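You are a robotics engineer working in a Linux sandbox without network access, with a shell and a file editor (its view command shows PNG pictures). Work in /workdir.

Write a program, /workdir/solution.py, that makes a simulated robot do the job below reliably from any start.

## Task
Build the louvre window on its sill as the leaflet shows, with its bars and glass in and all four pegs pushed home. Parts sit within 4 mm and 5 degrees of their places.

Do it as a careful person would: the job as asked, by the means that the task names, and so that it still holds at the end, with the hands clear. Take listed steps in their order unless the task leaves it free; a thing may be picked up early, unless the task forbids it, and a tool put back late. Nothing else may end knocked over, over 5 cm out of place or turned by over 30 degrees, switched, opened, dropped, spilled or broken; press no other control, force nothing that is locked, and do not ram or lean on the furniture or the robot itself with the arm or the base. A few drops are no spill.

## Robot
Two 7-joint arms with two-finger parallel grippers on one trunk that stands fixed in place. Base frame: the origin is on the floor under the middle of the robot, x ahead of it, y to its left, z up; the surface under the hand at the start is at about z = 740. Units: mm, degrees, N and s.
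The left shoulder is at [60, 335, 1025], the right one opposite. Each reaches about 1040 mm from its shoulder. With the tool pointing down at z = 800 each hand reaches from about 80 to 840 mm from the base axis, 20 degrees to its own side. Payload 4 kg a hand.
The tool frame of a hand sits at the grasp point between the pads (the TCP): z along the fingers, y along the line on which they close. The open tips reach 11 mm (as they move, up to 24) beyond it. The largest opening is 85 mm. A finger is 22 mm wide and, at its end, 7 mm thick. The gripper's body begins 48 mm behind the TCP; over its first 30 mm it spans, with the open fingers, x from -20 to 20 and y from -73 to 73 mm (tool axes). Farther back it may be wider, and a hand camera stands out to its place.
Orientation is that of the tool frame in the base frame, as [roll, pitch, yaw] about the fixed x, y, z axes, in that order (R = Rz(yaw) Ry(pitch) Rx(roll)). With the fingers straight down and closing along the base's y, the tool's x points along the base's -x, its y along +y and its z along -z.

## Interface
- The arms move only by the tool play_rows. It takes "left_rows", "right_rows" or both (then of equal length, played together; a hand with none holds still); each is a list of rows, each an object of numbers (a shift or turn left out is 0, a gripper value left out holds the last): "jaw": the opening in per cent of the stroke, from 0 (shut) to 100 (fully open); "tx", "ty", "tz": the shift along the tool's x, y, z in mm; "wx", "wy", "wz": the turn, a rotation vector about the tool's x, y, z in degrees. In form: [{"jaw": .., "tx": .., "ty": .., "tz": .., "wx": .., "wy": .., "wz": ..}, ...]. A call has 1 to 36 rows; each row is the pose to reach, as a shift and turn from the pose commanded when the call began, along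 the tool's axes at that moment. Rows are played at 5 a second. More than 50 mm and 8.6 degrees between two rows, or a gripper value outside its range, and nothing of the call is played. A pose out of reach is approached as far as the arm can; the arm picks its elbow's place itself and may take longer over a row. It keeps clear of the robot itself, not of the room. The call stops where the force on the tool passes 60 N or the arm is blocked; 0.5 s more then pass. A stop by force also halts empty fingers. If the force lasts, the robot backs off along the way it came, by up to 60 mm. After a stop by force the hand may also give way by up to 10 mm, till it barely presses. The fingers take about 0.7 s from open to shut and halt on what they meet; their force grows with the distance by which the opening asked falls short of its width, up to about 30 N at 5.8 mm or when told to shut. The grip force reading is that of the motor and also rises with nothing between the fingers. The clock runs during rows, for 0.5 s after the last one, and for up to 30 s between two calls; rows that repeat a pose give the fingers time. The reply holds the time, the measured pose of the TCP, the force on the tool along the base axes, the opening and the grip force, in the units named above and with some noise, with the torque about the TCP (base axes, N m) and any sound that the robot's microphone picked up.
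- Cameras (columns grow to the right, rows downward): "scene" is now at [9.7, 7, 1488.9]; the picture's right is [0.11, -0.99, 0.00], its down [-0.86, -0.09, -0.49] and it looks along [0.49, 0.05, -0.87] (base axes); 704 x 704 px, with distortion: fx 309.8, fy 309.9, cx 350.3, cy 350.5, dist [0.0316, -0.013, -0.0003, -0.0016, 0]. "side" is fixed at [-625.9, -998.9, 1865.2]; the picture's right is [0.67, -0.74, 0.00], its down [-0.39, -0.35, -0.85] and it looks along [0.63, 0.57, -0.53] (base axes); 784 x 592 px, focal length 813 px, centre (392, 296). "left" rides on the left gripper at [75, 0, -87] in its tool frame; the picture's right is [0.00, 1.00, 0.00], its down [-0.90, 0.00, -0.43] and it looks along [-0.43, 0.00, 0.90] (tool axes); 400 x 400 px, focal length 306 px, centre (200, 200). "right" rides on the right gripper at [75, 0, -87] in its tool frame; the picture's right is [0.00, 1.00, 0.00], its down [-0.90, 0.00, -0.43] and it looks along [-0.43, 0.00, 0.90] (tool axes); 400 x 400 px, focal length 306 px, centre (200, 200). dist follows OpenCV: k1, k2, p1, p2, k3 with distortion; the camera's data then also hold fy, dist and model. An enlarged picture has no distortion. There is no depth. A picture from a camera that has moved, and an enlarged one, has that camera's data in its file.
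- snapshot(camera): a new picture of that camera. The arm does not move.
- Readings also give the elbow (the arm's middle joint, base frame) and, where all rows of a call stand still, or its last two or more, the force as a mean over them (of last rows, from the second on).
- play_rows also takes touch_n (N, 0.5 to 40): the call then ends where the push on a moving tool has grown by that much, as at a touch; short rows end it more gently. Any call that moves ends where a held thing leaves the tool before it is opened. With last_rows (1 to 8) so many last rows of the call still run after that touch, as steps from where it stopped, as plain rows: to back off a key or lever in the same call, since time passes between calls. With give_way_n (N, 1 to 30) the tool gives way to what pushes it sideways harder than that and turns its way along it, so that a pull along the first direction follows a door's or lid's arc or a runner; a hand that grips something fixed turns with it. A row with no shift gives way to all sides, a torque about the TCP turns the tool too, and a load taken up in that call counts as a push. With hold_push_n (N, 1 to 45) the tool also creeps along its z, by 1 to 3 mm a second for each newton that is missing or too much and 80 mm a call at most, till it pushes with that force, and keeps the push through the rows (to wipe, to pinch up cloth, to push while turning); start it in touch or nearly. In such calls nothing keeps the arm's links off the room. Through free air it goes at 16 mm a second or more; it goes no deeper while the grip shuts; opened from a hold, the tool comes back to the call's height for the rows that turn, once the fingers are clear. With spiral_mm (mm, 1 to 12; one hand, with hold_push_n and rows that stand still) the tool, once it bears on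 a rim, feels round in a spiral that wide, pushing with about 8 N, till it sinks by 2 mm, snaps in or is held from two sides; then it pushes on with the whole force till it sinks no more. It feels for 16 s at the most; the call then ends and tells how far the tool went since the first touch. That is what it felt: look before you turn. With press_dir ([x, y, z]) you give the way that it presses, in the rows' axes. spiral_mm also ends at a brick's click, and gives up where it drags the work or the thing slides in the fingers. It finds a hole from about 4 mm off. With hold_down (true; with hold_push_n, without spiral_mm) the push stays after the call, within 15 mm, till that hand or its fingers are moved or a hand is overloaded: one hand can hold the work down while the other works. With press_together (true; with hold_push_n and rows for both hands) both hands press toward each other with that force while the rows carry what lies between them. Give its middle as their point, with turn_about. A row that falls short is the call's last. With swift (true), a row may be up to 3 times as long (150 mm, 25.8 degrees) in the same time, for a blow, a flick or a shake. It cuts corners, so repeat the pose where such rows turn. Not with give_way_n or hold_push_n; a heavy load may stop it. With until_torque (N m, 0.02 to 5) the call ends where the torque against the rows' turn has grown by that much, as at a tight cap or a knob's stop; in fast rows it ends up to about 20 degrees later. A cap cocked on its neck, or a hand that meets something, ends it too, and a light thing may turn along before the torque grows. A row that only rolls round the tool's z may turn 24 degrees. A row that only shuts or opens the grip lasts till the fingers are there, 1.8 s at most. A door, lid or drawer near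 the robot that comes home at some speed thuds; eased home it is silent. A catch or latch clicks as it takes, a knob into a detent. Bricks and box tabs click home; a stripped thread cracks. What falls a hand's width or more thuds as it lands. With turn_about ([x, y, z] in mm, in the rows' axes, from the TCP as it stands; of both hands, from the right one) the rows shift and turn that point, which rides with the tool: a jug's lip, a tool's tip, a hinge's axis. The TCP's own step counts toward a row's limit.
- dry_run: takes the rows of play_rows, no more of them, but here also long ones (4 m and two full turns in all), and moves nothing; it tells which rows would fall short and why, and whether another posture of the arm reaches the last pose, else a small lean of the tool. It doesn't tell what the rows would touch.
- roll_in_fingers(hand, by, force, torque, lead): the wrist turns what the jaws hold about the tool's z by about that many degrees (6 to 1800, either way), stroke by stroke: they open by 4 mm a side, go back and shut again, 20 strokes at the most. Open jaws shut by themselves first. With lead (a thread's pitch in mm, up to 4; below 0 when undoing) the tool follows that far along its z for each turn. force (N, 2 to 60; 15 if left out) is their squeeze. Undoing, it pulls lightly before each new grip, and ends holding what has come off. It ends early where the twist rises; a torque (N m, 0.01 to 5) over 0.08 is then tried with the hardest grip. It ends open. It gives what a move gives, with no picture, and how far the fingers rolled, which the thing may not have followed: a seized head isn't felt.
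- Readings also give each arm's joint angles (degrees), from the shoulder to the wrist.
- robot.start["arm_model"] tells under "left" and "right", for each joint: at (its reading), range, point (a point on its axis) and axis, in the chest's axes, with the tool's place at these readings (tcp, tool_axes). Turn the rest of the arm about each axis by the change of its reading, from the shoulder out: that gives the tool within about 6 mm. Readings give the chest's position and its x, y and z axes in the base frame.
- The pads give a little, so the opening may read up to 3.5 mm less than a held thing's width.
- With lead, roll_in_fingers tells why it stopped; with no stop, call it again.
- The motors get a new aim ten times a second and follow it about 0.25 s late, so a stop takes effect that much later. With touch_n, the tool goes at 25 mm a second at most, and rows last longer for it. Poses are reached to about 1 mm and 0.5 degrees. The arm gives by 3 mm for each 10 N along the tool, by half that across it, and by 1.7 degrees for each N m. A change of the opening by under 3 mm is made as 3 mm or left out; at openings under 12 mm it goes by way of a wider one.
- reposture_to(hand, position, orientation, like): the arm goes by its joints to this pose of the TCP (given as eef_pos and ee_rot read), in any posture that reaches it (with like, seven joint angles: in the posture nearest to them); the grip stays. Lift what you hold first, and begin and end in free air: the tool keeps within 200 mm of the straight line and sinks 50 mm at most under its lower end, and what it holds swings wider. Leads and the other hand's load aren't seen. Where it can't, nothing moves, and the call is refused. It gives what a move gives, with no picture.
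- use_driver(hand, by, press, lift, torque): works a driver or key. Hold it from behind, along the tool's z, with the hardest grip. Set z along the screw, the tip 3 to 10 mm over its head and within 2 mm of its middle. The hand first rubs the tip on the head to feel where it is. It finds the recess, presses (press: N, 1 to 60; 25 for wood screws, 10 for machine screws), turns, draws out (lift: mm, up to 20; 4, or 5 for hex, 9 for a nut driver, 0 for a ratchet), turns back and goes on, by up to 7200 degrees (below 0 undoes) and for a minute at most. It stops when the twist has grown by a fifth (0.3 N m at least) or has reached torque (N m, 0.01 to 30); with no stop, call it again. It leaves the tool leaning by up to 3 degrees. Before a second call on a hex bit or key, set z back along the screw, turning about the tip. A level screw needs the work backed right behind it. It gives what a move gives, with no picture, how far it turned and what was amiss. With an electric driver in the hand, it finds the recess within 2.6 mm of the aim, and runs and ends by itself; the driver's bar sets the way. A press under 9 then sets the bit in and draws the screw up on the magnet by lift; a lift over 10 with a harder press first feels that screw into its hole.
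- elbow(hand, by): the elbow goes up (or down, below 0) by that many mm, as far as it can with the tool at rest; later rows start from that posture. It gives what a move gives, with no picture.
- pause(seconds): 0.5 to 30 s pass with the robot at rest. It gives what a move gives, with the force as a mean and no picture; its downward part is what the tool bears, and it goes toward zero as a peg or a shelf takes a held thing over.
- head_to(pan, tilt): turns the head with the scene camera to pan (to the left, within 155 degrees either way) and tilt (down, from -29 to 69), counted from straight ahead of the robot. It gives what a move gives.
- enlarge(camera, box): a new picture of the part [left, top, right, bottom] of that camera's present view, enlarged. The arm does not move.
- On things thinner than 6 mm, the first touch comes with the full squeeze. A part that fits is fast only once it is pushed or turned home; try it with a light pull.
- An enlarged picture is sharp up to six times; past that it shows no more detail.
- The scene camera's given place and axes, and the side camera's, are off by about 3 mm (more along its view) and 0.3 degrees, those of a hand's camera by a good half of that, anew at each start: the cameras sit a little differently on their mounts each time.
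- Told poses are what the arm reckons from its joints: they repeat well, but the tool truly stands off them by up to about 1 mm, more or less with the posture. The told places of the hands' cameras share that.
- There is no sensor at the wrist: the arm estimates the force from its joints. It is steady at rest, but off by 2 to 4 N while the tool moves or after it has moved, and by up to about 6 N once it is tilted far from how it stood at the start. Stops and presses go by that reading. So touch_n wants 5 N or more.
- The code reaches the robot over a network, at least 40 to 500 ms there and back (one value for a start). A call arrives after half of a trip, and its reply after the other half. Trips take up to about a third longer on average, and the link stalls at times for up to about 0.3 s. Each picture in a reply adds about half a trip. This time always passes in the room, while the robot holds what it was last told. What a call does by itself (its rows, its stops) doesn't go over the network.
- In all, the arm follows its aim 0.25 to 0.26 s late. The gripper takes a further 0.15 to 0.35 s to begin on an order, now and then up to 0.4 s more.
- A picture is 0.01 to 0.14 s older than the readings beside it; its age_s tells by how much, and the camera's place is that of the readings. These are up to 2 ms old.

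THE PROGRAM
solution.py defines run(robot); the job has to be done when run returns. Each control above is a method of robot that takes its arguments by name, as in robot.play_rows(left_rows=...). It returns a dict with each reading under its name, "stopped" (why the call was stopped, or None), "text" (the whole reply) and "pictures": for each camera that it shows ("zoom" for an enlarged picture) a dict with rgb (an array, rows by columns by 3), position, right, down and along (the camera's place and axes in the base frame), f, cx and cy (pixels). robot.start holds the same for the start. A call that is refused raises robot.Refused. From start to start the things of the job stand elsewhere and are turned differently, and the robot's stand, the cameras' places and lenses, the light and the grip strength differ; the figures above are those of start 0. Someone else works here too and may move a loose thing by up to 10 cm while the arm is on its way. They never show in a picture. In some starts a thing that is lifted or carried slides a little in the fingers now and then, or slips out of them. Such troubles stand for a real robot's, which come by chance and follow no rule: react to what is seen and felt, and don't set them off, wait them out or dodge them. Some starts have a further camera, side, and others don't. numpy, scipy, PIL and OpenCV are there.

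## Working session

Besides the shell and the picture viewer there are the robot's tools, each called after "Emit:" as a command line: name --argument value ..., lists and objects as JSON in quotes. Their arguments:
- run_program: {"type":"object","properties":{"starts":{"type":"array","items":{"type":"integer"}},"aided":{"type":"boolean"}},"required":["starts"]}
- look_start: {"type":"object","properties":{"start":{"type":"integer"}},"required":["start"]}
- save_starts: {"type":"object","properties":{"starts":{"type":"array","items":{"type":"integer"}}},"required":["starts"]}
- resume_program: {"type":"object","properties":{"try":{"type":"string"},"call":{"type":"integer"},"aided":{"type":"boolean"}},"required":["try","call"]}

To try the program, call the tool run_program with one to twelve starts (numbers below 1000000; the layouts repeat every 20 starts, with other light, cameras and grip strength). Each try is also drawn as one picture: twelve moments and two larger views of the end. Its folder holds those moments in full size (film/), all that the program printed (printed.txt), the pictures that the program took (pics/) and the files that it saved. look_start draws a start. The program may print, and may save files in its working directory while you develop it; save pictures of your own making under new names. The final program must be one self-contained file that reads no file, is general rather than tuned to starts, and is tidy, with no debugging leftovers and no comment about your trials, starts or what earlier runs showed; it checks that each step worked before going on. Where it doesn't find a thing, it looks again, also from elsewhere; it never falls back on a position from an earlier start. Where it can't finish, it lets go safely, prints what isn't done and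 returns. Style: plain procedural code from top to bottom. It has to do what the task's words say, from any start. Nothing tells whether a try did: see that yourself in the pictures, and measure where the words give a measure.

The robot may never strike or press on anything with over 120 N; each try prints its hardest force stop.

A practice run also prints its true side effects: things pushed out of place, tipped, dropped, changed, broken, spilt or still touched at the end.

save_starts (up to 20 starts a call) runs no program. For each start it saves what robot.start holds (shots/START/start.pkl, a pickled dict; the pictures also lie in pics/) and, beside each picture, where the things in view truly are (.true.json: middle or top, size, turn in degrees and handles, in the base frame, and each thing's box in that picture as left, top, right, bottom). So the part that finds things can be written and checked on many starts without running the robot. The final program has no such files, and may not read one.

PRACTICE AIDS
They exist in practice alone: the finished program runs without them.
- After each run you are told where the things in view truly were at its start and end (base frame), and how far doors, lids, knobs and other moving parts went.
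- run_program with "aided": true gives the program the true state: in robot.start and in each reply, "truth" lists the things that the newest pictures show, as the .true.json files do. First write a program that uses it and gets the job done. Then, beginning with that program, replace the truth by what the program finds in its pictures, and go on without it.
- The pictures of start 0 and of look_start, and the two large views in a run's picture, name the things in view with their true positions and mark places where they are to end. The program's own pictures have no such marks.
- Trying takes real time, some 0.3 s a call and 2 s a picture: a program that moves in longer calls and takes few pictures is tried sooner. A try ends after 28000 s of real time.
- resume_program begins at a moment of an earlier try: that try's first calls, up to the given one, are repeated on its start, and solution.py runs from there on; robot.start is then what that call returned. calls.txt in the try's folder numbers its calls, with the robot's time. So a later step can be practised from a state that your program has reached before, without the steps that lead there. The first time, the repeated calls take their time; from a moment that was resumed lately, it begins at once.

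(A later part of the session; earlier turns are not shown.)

View /tmp/a.png

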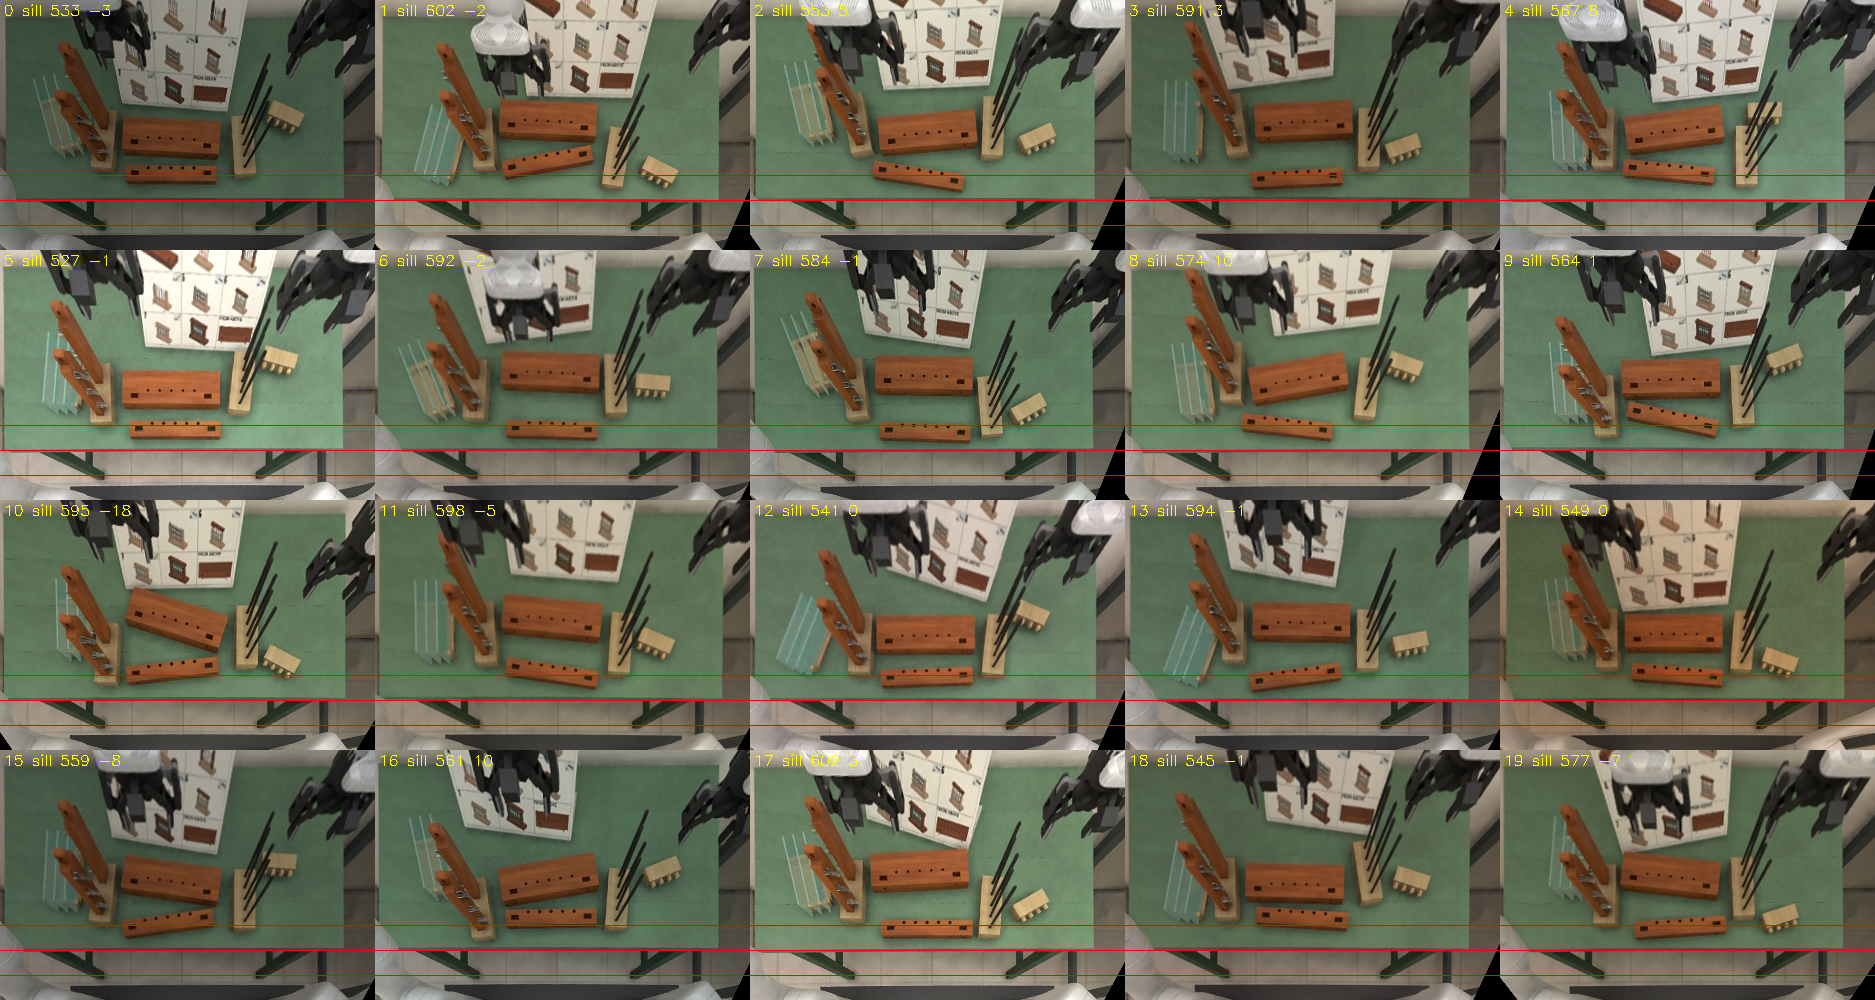

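```bash
cd /workdir && for f in runs/03[35]*/log.txt runs/02[3-6]*/log.txt; do python - $f <<'E'
import sys,re
f=sys.argv[1]; calls={l.split()[0]:l.split()[1] for l in open(f.replace('log','calls')) if l[0].isdigit()}; on=False; s=''
for l in open(f):
    if 'SAVE' in l: on=True; s=l.split()[3]
    m=re.match(r'(\d+) spot (.*?) \[.*\] \[(\S+) (\S+) \S+ \S+ \S+ (\S+)\] (\S+)$',l.strip())
    if on and m and (abs(float(m[3]))+abs(float(m[4]))>8) and float(m[6])>.55: print(f[5:-8],s,m[1],calls.get(m[1]),m[2],m[3],m[4],m[5],m[6])
E
done; df -h /workdir | tail -1; nproc
```

```text
035_start41 trouble300 307 582.0 sill -33.8 3.7 2.1 0.89
035_start43 glass_blade1_0 319 620.3 rack of glass -0.8 35.2 -0.0 0.65
035_start47 peg2_0 263 558.1 sill -29.8 7.1 11.6 0.89
035_start49 glass_blade2_0 350 628.6 rack of glass 16.4 1.2 0.1 0.58
026_start46 left_sill_peg 191 330.2 sill -26.3 9.2 3.3 0.94
026_start47 right_sill_peg 254 522.8 sill -29.2 6.7 10.8 0.94
/dev/vda        252G  3.3G   78G   4% /
2
```

```bash
cd /workdir; wc -l dev/*.py; cat build.sh; cat dev/10_head.py dev/20_vision.py
```

```text
  225 dev/10_head.py
  302 dev/20_vision.py
  208 dev/30_motion.py
  153 dev/40_find.py
  128 dev/50_handle.py
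  271 dev/60_steps.py
   18 dev/90_run.py
   47 dev/base0.py
   63 dev/dbg.py
   50 dev/ik.py
    7 dev/lay.py
   74 dev/off.py
   27 dev/t1.py
   22 dev/t10.py
   14 dev/t11.py
   30 dev/t12.py
   51 dev/t13.py
   12 dev/t14.py
   16 dev/t15.py
   15 dev/t16.py
   47 dev/t2.py
   37 dev/t3.py
   18 dev/t4.py
   10 dev/t5.py
   30 dev/t6.py
   13 dev/t7.py
    8 dev/t8.py
   16 dev/t9.py
   65 dev/tools.py
   13 dev/up.py
 1990 total
#!/bin/bash
# build.sh [pickle-to-resume-from] [extra file] -> dev solution ; build.sh final -> tidy solution
cd /workdir
if [ "$1" = final ]; then cat dev/[1-9]0_*.py | grep -v '#D$' | sed 's/#F //' > solution.py
else (cat dev/[1-9]0_*.py dev/dbg.py; echo "RESUME='$1'"; [ -n "$2" ] && cat $2) > solution.py; fi
python -m py_compile solution.py && wc -l solution.py && python -m pyflakes solution.py 2>/dev/null
"""Builds the louvre window: bars, jambs, sill pegs, glass blades, head rail, head pegs.

Every part has an outline model that is fitted to the edges in the pictures: where it
lies, again in the fingers just before it goes in, and once more where it ends.
Poses are 4 x 4 matrices in the base frame, in mm. The sill's frame has its origin in the
middle of its top, x away from the robot, y along the sill and z up.
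"""
import cv2
import numpy as np
from scipy.spatial.transform import Rotation

TABLE = 740.0
CLEAR = 1090.0                      # an empty hand at this height passes over everything
UP = np.array([0.0, 0.0, 1.0])
HANDS = ("left", "right")
SHOULDER = {"left": np.array([60.0, 335.0, 1025.0]), "right": np.array([60.0, -335.0, 1025.0])}
PARKED = [-50.0, 21.0, -61.0, 66.0, 19.0, 103.0, 144.0]     # the joints of an arm with its elbow out
WRIST = 309.5                       # from the grasp point back to the wrist

FRAME_X = -33.0                     # the plane of the jambs and the head rail, on the sill
JAMB_Y = 139.0
BAR_X, BAR_PITCH = -13.0, 44.0
BAR_LENGTH, BAR_DEPTH = 254.0, 30.0
JAMB_HEIGHT, TENON = 210.0, 29.0
CLIP_LEAN, CLIP_PITCH, CLIP_DEPTH = 30.0, 66.0, 63.5
PEG_HEAD, PEG_SHAFT, PEG_ROOM = 16.0, 50.0, 105.0
ROLLS = (0, -10, 10, -19, 19, -27, 27)  # how far the hand may be rolled about a peg

# Slack: how far a thing may be off, along and about its own axes (mm, degrees).
ON_TABLE = (10, 10, 0, 0, 0, 5)
IN_FINGERS = (4, 1, 5, 0.7, 3, 0.7)
LENS = (1, 1, 1, 0.1, 0.1, 0.1)
IN_SEAT = {"bar": (0, 0, 0, 1.8, 1.8, 0), "jamb": (1, 1, 12, 1, 1, 1), "peg": (4, 1.5, 1, 0, 0, 0),
           "glass blade": (4, 3, 0, 0, 2, 1), "head rail": (5, 4, 16, 2, 1, 1)}

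GAMMA = 1.8
# Colours, as log(red / green) and log(blue / green) beyond those of the table.
TINT = {"wood": (0.95, -0.3), "beech": (0.48, -0.13), "glass": (0.1, 0.19)}

job = {}                            # the robot, its last readings, its cameras and the parts


class Trouble(Exception):
    """A step that could not be done."""


# ---------------------------------------------------------------- geometry

def shift(x=0.0, y=0.0, z=0.0):
    pose = np.eye(4)
    pose[:3, 3] = x, y, z
    return pose


def turn(axis, degrees):
    pose = np.eye(4)
    pose[:3, :3] = Rotation.from_euler(axis, degrees, degrees=True).as_matrix()
    return pose


def from_twist(twist):
    """The pose for a shift (mm) and a rotation vector (degrees)."""
    pose = shift(*twist[:3])
    pose[:3, :3] = Rotation.from_rotvec(twist[3:], degrees=True).as_matrix()
    return pose


def between(start, end):
    """The shift and rotation vector that lead from start to end, in the axes of start."""
    step = inverse(start) @ end
    return np.r_[step[:3, 3], Rotation.from_matrix(step[:3, :3]).as_rotvec(degrees=True)]


def inverse(pose):
    return np.linalg.inv(pose)


def apply(pose, points):
    return np.asarray(points, float) @ pose[:3, :3].T + pose[:3, 3]


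def norm(vector):
    return np.linalg.norm(vector, axis=-1)


def yaw_of(pose):
    return np.degrees(np.arctan2(pose[1, 0], pose[0, 0]))


def level(pose):
    """The pose with its place and heading, stood upright."""
    return shift(*pose[:3, 3]) @ turn("z", yaw_of(pose))


def pointing(lean=0.0, spin=0.0):
    """A tool that points down, spun about its axis, its fingers leaning ahead."""
    return turn("y", -lean) @ turn("z", spin) @ turn("y", 180)


# ---------------------------------------------------------------- models of the parts
# A model has solid boxes that hide what lies behind them, sharp edges (points with
# their directions), round pieces whose outline depends on the view, and spots of colour.

def box(low, high, pose=np.eye(4)):
    low, high = np.array(low, float), np.array(high, float)
    return pose @ shift(*(low + high) / 2), np.abs(high - low) / 2


def line(a, b, step=3.0):
    a, b = np.array(a, float), np.array(b, float)
    count = max(1, int(norm(b - a) / step))
    points = a + np.outer((np.arange(count) + 0.5) / count, b - a)
    return np.hstack([points, np.tile((b - a) / norm(b - a), (count, 1))])


def box_edges(solid, step=3.0):
    pose, half = solid
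    edges = []
    for axis in range(3):
        for a, b in ((1, 1), (1, -1), (-1, 1), (-1, -1)):
            ends = np.roll([[-1, a, b], [1, a, b]], axis, axis=1) * half
            edges.append(line(*apply(pose, ends), step))
    return np.vstack(edges)


def rectangle(pose, half_x, half_y, step=2.0):
    corners = apply(pose, [(-half_x, -half_y, 0), (half_x, -half_y, 0), (half_x, half_y, 0), (-half_x, half_y, 0)])
    return np.vstack([line(corners[i - 1], corners[i], step) for i in range(4)])


def ring(pose, radius, count=20):
    angle = np.arange(count) * 2 * np.pi / count
    cos, sin, zero = np.cos(angle), np.sin(angle), np.zeros(count)
    return np.hstack([apply(pose, radius * np.c_[cos, sin, zero]), np.c_[-sin, cos, zero] @ pose[:3, :3].T])


def turned_piece(pose, profile):
    """Points on a round piece; profile lists (z, radius)."""
    return np.vstack([ring(pose @ shift(z=z), radius, 32)[:, :3] for z, radius in profile])


def model(solids, edges=(), rounds=(), spots=(), tint=None):
    return {"solids": solids, "edges": np.vstack([np.zeros((0, 6)), *edges]), "rounds": rounds,
            "spots": np.vstack([np.zeros((0, 6)), *spots])[:, :3], "tint": tint}


def beam_model(depth, length, height, middle, mortise, bar_radius, peg_z):
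    """The sill or the head rail; the origin is in the middle of its top."""
    solid = box((-depth / 2, -length / 2, -height), (depth / 2, length / 2, 0))
    edges = [box_edges(solid, 5.0)]
    for y in (-JAMB_Y, JAMB_Y):
        edges.append(rectangle(shift(middle, y), mortise[0] / 2, mortise[1] / 2))
        edges.append(ring(shift(-depth / 2, y, peg_z) @ turn("y", 90), 4.5, 32))
    for k in range(-2, 3):
        edges.append(ring(shift(middle + BAR_X - FRAME_X, k * BAR_PITCH), bar_radius, 14))
    spots = [rectangle(np.eye(4), depth / 2 - 5, length / 2 - 8, 25.0)]
    return model([solid], edges, spots=spots, tint="wood")


def clip_frame(index):
    """A clip's floor in the jamb's frame: z runs out of its mouth, x across it."""
    return shift(6.8, 0, 7.2 + CLIP_PITCH * index) @ turn("y", -CLIP_LEAN)


def jamb_model(side):
    """The left (side 1) or right (-1) jamb; the origin is in the middle of its lower shoulder."""
    top = JAMB_HEIGHT + TENON
    solids = [box((-29, -14, 0), (29, 14, JAMB_HEIGHT)),
              box((-9, -14, JAMB_HEIGHT), (9, 14, top - 4)), box((-9, -14, 4 - TENON), (9, 14, 0))]
    solids += [box((-6.4, -14 * side, -3), (6.4, -27.4 * side, CLIP_DEPTH), clip_frame(k)) for k in range(3)]
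    edges = [box_edges(solid, step) for solid, step in zip(solids, (4, 2, 2, 5, 5, 5))]
    edges += [rectangle(shift(z=z), 6, 11) for z in (top, -TENON)]
    edges += [ring(shift(-9, 0, z) @ turn("y", 90), 5.0) for z in (JAMB_HEIGHT + 15, -15)]
    spots = [line((-24, 8 * side, 10), (-24, 8 * side, JAMB_HEIGHT - 10), 15), line((0, 0, JAMB_HEIGHT), (0, 0, top - 4))]
    return model(solids, edges, spots=spots, tint="wood")


def bar_model():
    """The origin is at the foot."""
    profile = [(0, 2), (5, 5), (BAR_LENGTH - 5, 5), (BAR_LENGTH, 2)]
    return model([box((-3.6, -3.6, 3), (3.6, 3.6, BAR_LENGTH - 3))], rounds=[turned_piece(np.eye(4), profile)])


def peg_model():
    """The origin is under the head; x runs along the shaft."""
    head = turned_piece(turn("y", 90), [(-PEG_HEAD, 6.2), (0.5 - PEG_HEAD, 7.2), (1.5 - PEG_HEAD, 7.7), (-1, 7.7), (0, 7)])
    shaft = turned_piece(turn("y", 90), [(0, 4.1), (PEG_SHAFT - 6, 4.1), (PEG_SHAFT, 2.5)])
    solids = [box((-PEG_HEAD, -5.4, -5.4), (0, 5.4, 5.4)), box((0, -2.9, -2.9), (PEG_SHAFT - 4, 2.9, 2.9))]
    return model(solids, rounds=[head, shaft])


def blade_model():
    """The origin is in the middle of the lower edge; y runs along the blade."""
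    solid = box((-2.5, -123, 0), (2.5, 123, 76))
    edges = [rectangle(shift(z=76), 2.5, 123, 4.0)]
    edges += [rectangle(shift(0, y, 38) @ turn("x", 90), 2.5, 38) for y in (-123, 123)]
    edges += [line((-2.5, y, 76), (2.5, y, 76), 0.6) for y in (-123, 123)]
    return model([solid], edges, spots=[line((0, -122, 76), (0, 122, 76), 6)], tint="glass")


def block_model(length, width, height):
    """A beech holder; the origin is in the middle of its top."""
    solid = box((-length / 2, -width / 2, -height), (length / 2, width / 2, 0))
    spots = [rectangle(np.eye(4), length / 2 - 6, width / 2 - 6, 15.0)]
    return model([solid], [box_edges(solid)], spots=spots, tint="beech")


def new_part(name, shape, pose, holder=None):
    """A thing of the job. One that has a holder goes where that goes, and is given in its frame."""
    part = {"name": name, "model": shape, "holder": holder, "pose": holder["pose"] @ pose if holder else pose,
            "store": (holder, pose), "home": False}
    job["parts"].append(part)
    return part


def contents(holder):
    return [part for part in job["parts"] if part["holder"] is holder]


def relocate(thing, pose, apart=()):
    """Notes a thing's new pose, and with it those of what it holds, but for the parts listed."""
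    for part in contents(thing):
        if not any(part is other for other in apart):
            part["pose"] = pose @ inverse(thing["pose"]) @ part["pose"]
    thing["pose"] = pose

# ---------------------------------------------------------------- pictures

def lens_pose(camera):
    """Where a camera is told to be now."""
    return job["scene"]["told"] if camera == "scene" else tool_pose(camera) @ job[camera]["on_tool"]


def told_pose(picture):
    pose = shift(*picture["position"])
    pose[:3, :3] = Rotation.from_matrix(np.c_[picture["right"], picture["down"], picture["along"]]).as_matrix()
    return pose


def develop(rgb):
    """Linear light, in which edges lie true, and log brightness, in which shadows matter little."""
    rgb = rgb.astype(np.float32)
    shade = np.log(cv2.GaussianBlur(rgb, (0, 0), 1.0) + 12)
    slopes = [cv2.Sobel(shade, cv2.CV_32F, *way) / 8 for way in ((1, 0), (0, 1))]
    return {"light": cv2.GaussianBlur((rgb + 12) ** GAMMA, (0, 0), 0.8), "size": len(rgb), "slopes": slopes,
            "tints": shade[..., ::2] - shade[..., 1:2],
            "grain": max(0.002, float(np.median(norm(slopes[0][::3, ::3]))))}


def set_up_cameras():
    for camera in ("scene",) + HANDS:
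        picture = job["last"]["pictures"][camera]
        job[camera] = {"told": told_pose(picture), "f": picture["f"], "size": picture["rgb"].shape[0],
                       "centre": np.array([picture["cx"], picture["cy"]]), "mount": np.eye(4)}
        if camera in HANDS:
            tool = tool_pose(camera)
            job[camera].update(pose=tool, model=model([]), trail=[], on_tool=inverse(tool) @ told_pose(picture))


def arm_solids(hand, own_camera):
    """Rough boxes round an arm, to know what it hides."""
    tool, half = tool_pose(hand), job["last"][hand + "_width"] / 2
    solids = []
    for side in (-1, 1):
        solids.append(box((-11.5, side * half, -30), (11.5, side * (half + 8), finger_reach(2 * half) + 0.5), tool))
        solids.append(box((-18, side * (half + 2), -80), (18, side * (half + 36), -12), tool))
    if not own_camera:
        solids += [box((-46, -46, -350), (46, 46, -80), tool), box((0, -48, -185), (85, 48, -140), tool),
                   box((20, -20, -140), (100, 20, -80), tool), box((-21, -45 - half, -80), (21, 45 + half, -47), tool)]
        elbow = np.array(job["last"][hand + "_elbow"])
        for end in (SHOULDER[hand], apply(tool, (0, 0, -310))):
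            link = shift(*elbow)
            link[:3, :3] = Rotation.align_vectors([end - elbow], [(0, 0, 1)])[0].as_matrix()
            solids.append(box((-50, -50, -50), (50, 50, norm(end - elbow) + 50), link))
    return solids


def look(camera, points=None, margin=15.0):
    """A picture, enlarged round the given points as far as that shows more."""
    lens = job[camera]
    size, low = lens["size"], np.zeros(2)
    if points is not None:
        seen = apply(inverse(lens_pose(camera) @ lens["mount"]), np.atleast_2d(points))
        depth = np.maximum(seen[:, 2:], 20.0)
        pixels, pad = lens["centre"] + lens["f"] * seen[:, :2] / depth, margin * lens["f"] / depth
        first, last = np.clip((pixels - pad).min(0), 0, size), np.clip((pixels + pad).max(0), 0, size)
        size = np.clip((last - first).max(), size / 6, size)
        low = np.clip((first + last - size) / 2, 0, lens["size"] - size)
    picture = job["robot"].enlarge(camera=camera, box=[float(v) for v in (*low, *(low + size))])["pictures"]["zoom"]
    view = {"camera": camera, "told": told_pose(picture), "f": picture["f"], **develop(picture["rgb"]),
            "centre": np.array([picture["cx"], picture["cy"]]),
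            "arms": [solid for hand in HANDS for solid in arm_solids(hand, hand == camera)]}
    view["pose"] = view["told"] @ lens["mount"]
    if "table" not in lens:
        colours = view["tints"].reshape(-1, 2)
        lens["table"] = np.median(colours[colours[:, 0] < np.percentile(colours[:, 0], 8) + 0.1], axis=0)
    return view


def project(view, points):
    seen = apply(inverse(view["pose"]), points)
    return view["centre"] + view["f"] * seen[..., :2] / np.maximum(seen[..., 2:], 1.0)


def sample(image, pixels):
    pixels = (pixels - 0.5).astype(np.float32)
    return cv2.remap(image, pixels[..., 0], pixels[..., 1], cv2.INTER_LINEAR, borderMode=cv2.BORDER_REPLICATE)


def hidden(points, eye, solids):
    """Which points lie in or behind one of the boxes."""
    covered = np.zeros(len(points), bool)
    for pose, half in solids:
        start = (points - pose[:3, 3]) @ pose[:3, :3]
        ray = (eye - pose[:3, 3]) @ pose[:3, :3] - start + 1e-9
        near, far = (-half + 0.05 - start) / ray, (half - 0.05 - start) / ray
        enter, leave = np.minimum(near, far).max(1), np.maximum(near, far).min(1)
        covered |= (enter < leave) & (leave > 0) & (enter < 1)
    return covered


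def solids_of(part):
    return [(part["pose"] @ pose, half) for pose, half in part["model"]["solids"]]


def members(thing):
    """A hand or a rack that has no model of its own is known by what it holds."""
    return [thing] if thing["model"]["solids"] else contents(thing)


def corners(thing):
    signs = np.array(np.meshgrid(*[(-1, 1)] * 3)).reshape(3, -1).T
    return np.vstack([apply(pose, signs * half) for part in members(thing) for pose, half in solids_of(part)])


def outline(view, thing, alone=False):
    """The edges that the view should show, in the thing's frame.

    For a thing taken alone, only itself and its contents count as hiding them.
    """
    others = [thing] + contents(thing) if alone else job["parts"]
    cover = [solid for part in others if part["model"]["tint"] != "glass" for solid in solids_of(part)]
    found = [np.zeros((0, 6))]
    for part in members(thing):
        edges = [part["model"]["edges"]]
        for cloud in part["model"]["rounds"]:
            pixels = project(view, apply(part["pose"], cloud)).astype(np.float32)
            hull = cloud[cv2.convexHull(pixels, returnPoints=False)[:, 0]]
            edges += [line(hull[i - 1], hull[i], 2.5) for i in range(len(hull))]
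        edges = np.vstack(edges)
        if not alone:
            pixels = project(view, apply(part["pose"], edges[:, :3]))
            edges = edges[((pixels > 4) & (pixels < view["size"] - 4)).all(1)]
        solids = cover + solids_of(part) + ([] if alone else view["arms"])
        edges = edges[~hidden(apply(part["pose"], edges[:, :3]), view["pose"][:3, 3], solids)]
        seat = inverse(thing["pose"]) @ part["pose"]
        found.append(np.c_[apply(seat, edges[:, :3]), edges[:, 3:] @ seat[:3, :3].T])
    return np.vstack(found)


def match_edges(view, part, reach):
    """Looks to both sides of the part's outline for the picture's edges, reach mm far.

    Gives the outline's points in the part's frame, the way in space that each is measured
    along, and how far that way the picture's edge lies (nan where there is none).
    """
    edges = outline(view, part)
    if len(edges) == 0:
        return np.zeros((0, 3)), np.zeros((0, 3)), np.zeros(0)
    points = apply(part["pose"], edges[:, :3])
    pixels = project(view, points)
    along = project(view, points + 0.1 * edges[:, 3:] @ part["pose"][:3, :3].T) - pixels
    along /= norm(along)[:, None] + 1e-9
    across = np.c_[-along[:, 1], along[:, 0]]
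    seen = apply(inverse(view["pose"]), points)
    scale = view["f"] / seen[:, 2]
    width = max(reach * np.median(scale), 2.0)
    steps = np.arange(-np.ceil(width) - 1, np.ceil(width) + 1.1, 0.5)
    grid = pixels[:, None] + steps[None, :, None] * across[:, None]
    profile = sum(sample(view["light"], grid + k * along[:, None]) for k in (-2, 0, 2))
    profile /= GAMMA * np.exp(np.log(profile).mean(1, keepdims=True))
    slope, steps = norm(profile[:, 2:] - profile[:, :-2]), steps[1:-1]
    before, peak, after = slope[:, :-2], slope[:, 1:-1], slope[:, 2:]
    merit = np.sqrt(peak) * ((peak >= before) & (peak > after) & (peak > 3 * view["grain"]))
    merit *= np.exp(-(steps[1:-1] / width) ** 2)
    best = np.arange(len(points)), merit.argmax(1)
    bend = np.minimum(before[best] - 2 * peak[best] + after[best], -1e-9)
    offset = steps[1:-1][best[1]] + 0.25 * (before[best] - after[best]) / bend
    way = np.c_[across, -(across * seen[:, :2]).sum(1) / seen[:, 2]] @ view["pose"][:3, :3].T
    return edges[:, :3], way, np.where(merit[best] > 0, offset / scale, np.nan)


def support(views, part):
    """The share of the part's visible outline that has an edge in the pictures. Glare blurs that of glass."""
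    tolerance = 1.5 if members(part)[0]["model"]["tint"] == "glass" else 0.8
    offsets = np.concatenate([match_edges(view, part, 1.25 * tolerance)[2] for view in views])
    return np.sum(np.abs(offsets) < tolerance) / max(len(offsets), 20)


def fit(views, free, reach=3.0, mounts=None, expected=None):
    """Moves parts until their outlines lie on the pictures' edges.

    free lists (part, slack), the slack being how far it may be off its present (or expected)
    pose along and about its own axes. mounts gives a slack to cameras. Gives their fitted mounts.
    """
    mounts = mounts or {}
    seats = {view["camera"]: inverse(view["told"]) @ view["pose"] for view in views}
    nodes = [part for part, _ in free] + [{"pose": seats[camera]} for camera in mounts]
    slack = np.concatenate([np.array(s, float) for s in [s for _, s in free] + list(mounts.values())]) + 1e-4
    priors = (expected or [part["pose"] for part, _ in free]) + [job[camera]["mount"] for camera in mounts]
    column = {camera: 6 * (len(free) + i) for i, camera in enumerate(mounts)}
    for reach in np.geomspace(reach, 1.0, 6):
        rows, offsets = [], []
        for view in views:
            for i, (part, _) in enumerate(free):
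                points, way, offset = match_edges(view, part, reach)
                found = np.isfinite(offset)
                points, way = points[found], way[found]
                row = np.zeros((len(points), len(slack)))
                local = way @ part["pose"][:3, :3]
                row[:, 6 * i:6 * i + 6] = np.c_[local, np.radians(np.cross(points, local))]
                if view["camera"] in mounts:
                    seen, local = apply(inverse(view["pose"]) @ part["pose"], points), way @ view["pose"][:3, :3]
                    first = column[view["camera"]]
                    row[:, first:first + 6] = -np.c_[local, np.radians(np.cross(seen, local))]
                rows.append(row)
                offsets.append(offset[found])
        rows, offsets = np.vstack(rows), np.concatenate(offsets)
        drift = np.concatenate([between(prior, node["pose"]) for prior, node in zip(priors, nodes)])
        step = np.zeros(len(slack))
        for spread in reach * np.array([1, 0.5, 0.3, 0.25, 0.25]):
            weighted = rows.T / (1 + ((offsets - rows @ step) / spread) ** 2) ** 2
            step = np.linalg.solve(weighted @ rows + np.diag(slack ** -2), weighted @ offsets - drift / slack ** 2)
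        for node, twist in zip(nodes, step.reshape(-1, 6)):
            relocate(node, node["pose"] @ from_twist(twist), apart=nodes)
        for view in views:
            if view["camera"] in mounts:
                view["pose"] = view["told"] @ nodes[column[view["camera"]] // 6]["pose"]
    return {camera: nodes[first // 6]["pose"] for camera, first in column.items()}


def edge_distances(view):
    """For eight directions, each pixel's distance from the nearest edge of that direction."""
    if "distances" not in view:
        dx, dy = view["slopes"]
        strongest = np.argmax(dx ** 2 + dy ** 2, axis=2)[..., None]
        dx, dy = (np.take_along_axis(slope, strongest, 2)[..., 0] for slope in (dx, dy))
        counts = [np.clip(slope * 20 / view["grain"], -30000, 30000).astype(np.int16) for slope in (dx, dy)]
        edges = cv2.Canny(*counts, 50, 100, L2gradient=True) > 0
        direction = np.arctan2(dy, dx) * 8 / np.pi
        maps = [~(edges & (np.abs((direction - k) % 8 - 4) < 0.9)) for k in range(8)]
        view["distances"] = np.stack([cv2.distanceTransform(m.astype(np.uint8), cv2.DIST_L2, 3) for m in maps])
    return view["distances"]


def rate_poses(view, part, edges, spots, twists, grain):
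    """How well the edges and the spots of colour would match the view at each twist of the part."""
    seen_from = inverse(view["pose"]) @ part["pose"]
    turns = (seen_from[:3, :3] @ Rotation.from_rotvec(twists[:, 3:], degrees=True).as_matrix()).astype(np.float32)
    origins = apply(seen_from, twists[:, :3]).astype(np.float32)[:, :, None]

    def place(points):
        seen = turns @ points.T.astype(np.float32) + origins
        scale = np.float32(view["f"]) / np.maximum(seen[:, 2], 1)
        u, v = seen[:, 0] * scale + np.float32(view["centre"][0]), seen[:, 1] * scale + np.float32(view["centre"][1])
        inside = (u > 0) & (v > 0) & (u < view["size"]) & (v < view["size"])
        return u, v, (v.astype(int) * inside, u.astype(int) * inside), inside, scale

    u, v, pixel, inside, scale = place(edges[:, :3])
    u2, v2 = place(edges[:, :3] + edges[:, 3:])[:2]
    direction = np.rint(np.arctan2(v2 - v, u2 - u) * (8 / np.pi)).astype(int) % 8
    distance = edge_distances(view)[(direction, *pixel)] / (grain * scale + 1)
    rating = (np.maximum(1 - distance, 0) * inside).mean(1)
    for tint, points in spots.items():
        _, _, pixel, inside, _ = place(points)
        rating *= 0.2 + 0.8 * (likeness(view, tint)[pixel] * inside).mean(1)
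    return rating


def likeness(view, tint):
    """How much each pixel has that colour, from 0 to 1."""
    if tint not in view:
        off = view["tints"] - job[view["camera"]]["table"] - TINT[tint]
        view[tint] = np.exp(-(norm(off) / (0.1 + 0.25 * norm(TINT[tint]))) ** 4)
    return view[tint]


def search(views, thing, span):
    """Moves the thing to its best match within span, along and about its own axes."""
    random, span = np.random.default_rng(0), np.array(span, float)
    wide = span[:3].max() > 30
    shown = [(view, outline(view, thing, alone=wide)) for view in views]
    shown = [(view, random.permutation(edges)[:160], len(edges)) for view, edges in shown if len(edges) > 5]
    if not shown:
        return
    spots = {}
    if wide and members(thing)[0]["model"]["tint"]:
        points = [apply(inverse(thing["pose"]) @ part["pose"], part["model"]["spots"]) for part in members(thing)]
        spots[members(thing)[0]["model"]["tint"]] = random.permutation(np.vstack(points))[:40]
    points = np.vstack([edges for _, edges, _ in shown])[:, :3]
    levers = np.r_[1, 1, 1, [np.radians(norm(np.delete(points, axis, 1)).max()) for axis in range(3)]]
    twists = random.uniform(-span, span, (40000 if wide else 3000, 6))
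    twists[0] = 0
    for grain in (12, 6, 3, 1.5) if wide else (5, 2.5, 1.2):
        rating = sum(count * np.concatenate([rate_poses(view, thing, edges, spots, twists[i:i + 4000], grain)
                                             for i in range(0, len(twists), 4000)]) for view, edges, count in shown)
        best = twists[np.argsort(-rating)[:100]]
        jitter = random.normal(0, grain / 3, (3000, 6)) / levers
        twists = np.clip(np.vstack([best, np.repeat(best, 30, axis=0) + jitter]), -span, span)
    relocate(thing, thing["pose"] @ from_twist(best[0]))


def measure(views, thing, span, slack):
    """Finds a thing's pose within span of where it is expected. Gives the share of its outline that is seen there."""
    expected = thing["pose"]
    search(views, thing, span)
    fit(views, [(thing, slack)], 2.0, expected=[expected])
    return support(views, thing)


def align(view, anchor, span):
    """Roughly corrects a view's pose, so that it shows the anchor where that is known to be."""
    pose = anchor["pose"]
    if len(outline(view, anchor)) >= 15:
        search([view], anchor, span)
        view["pose"] = pose @ inverse(anchor["pose"]) @ view["pose"]
        relocate(anchor, pose)
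```

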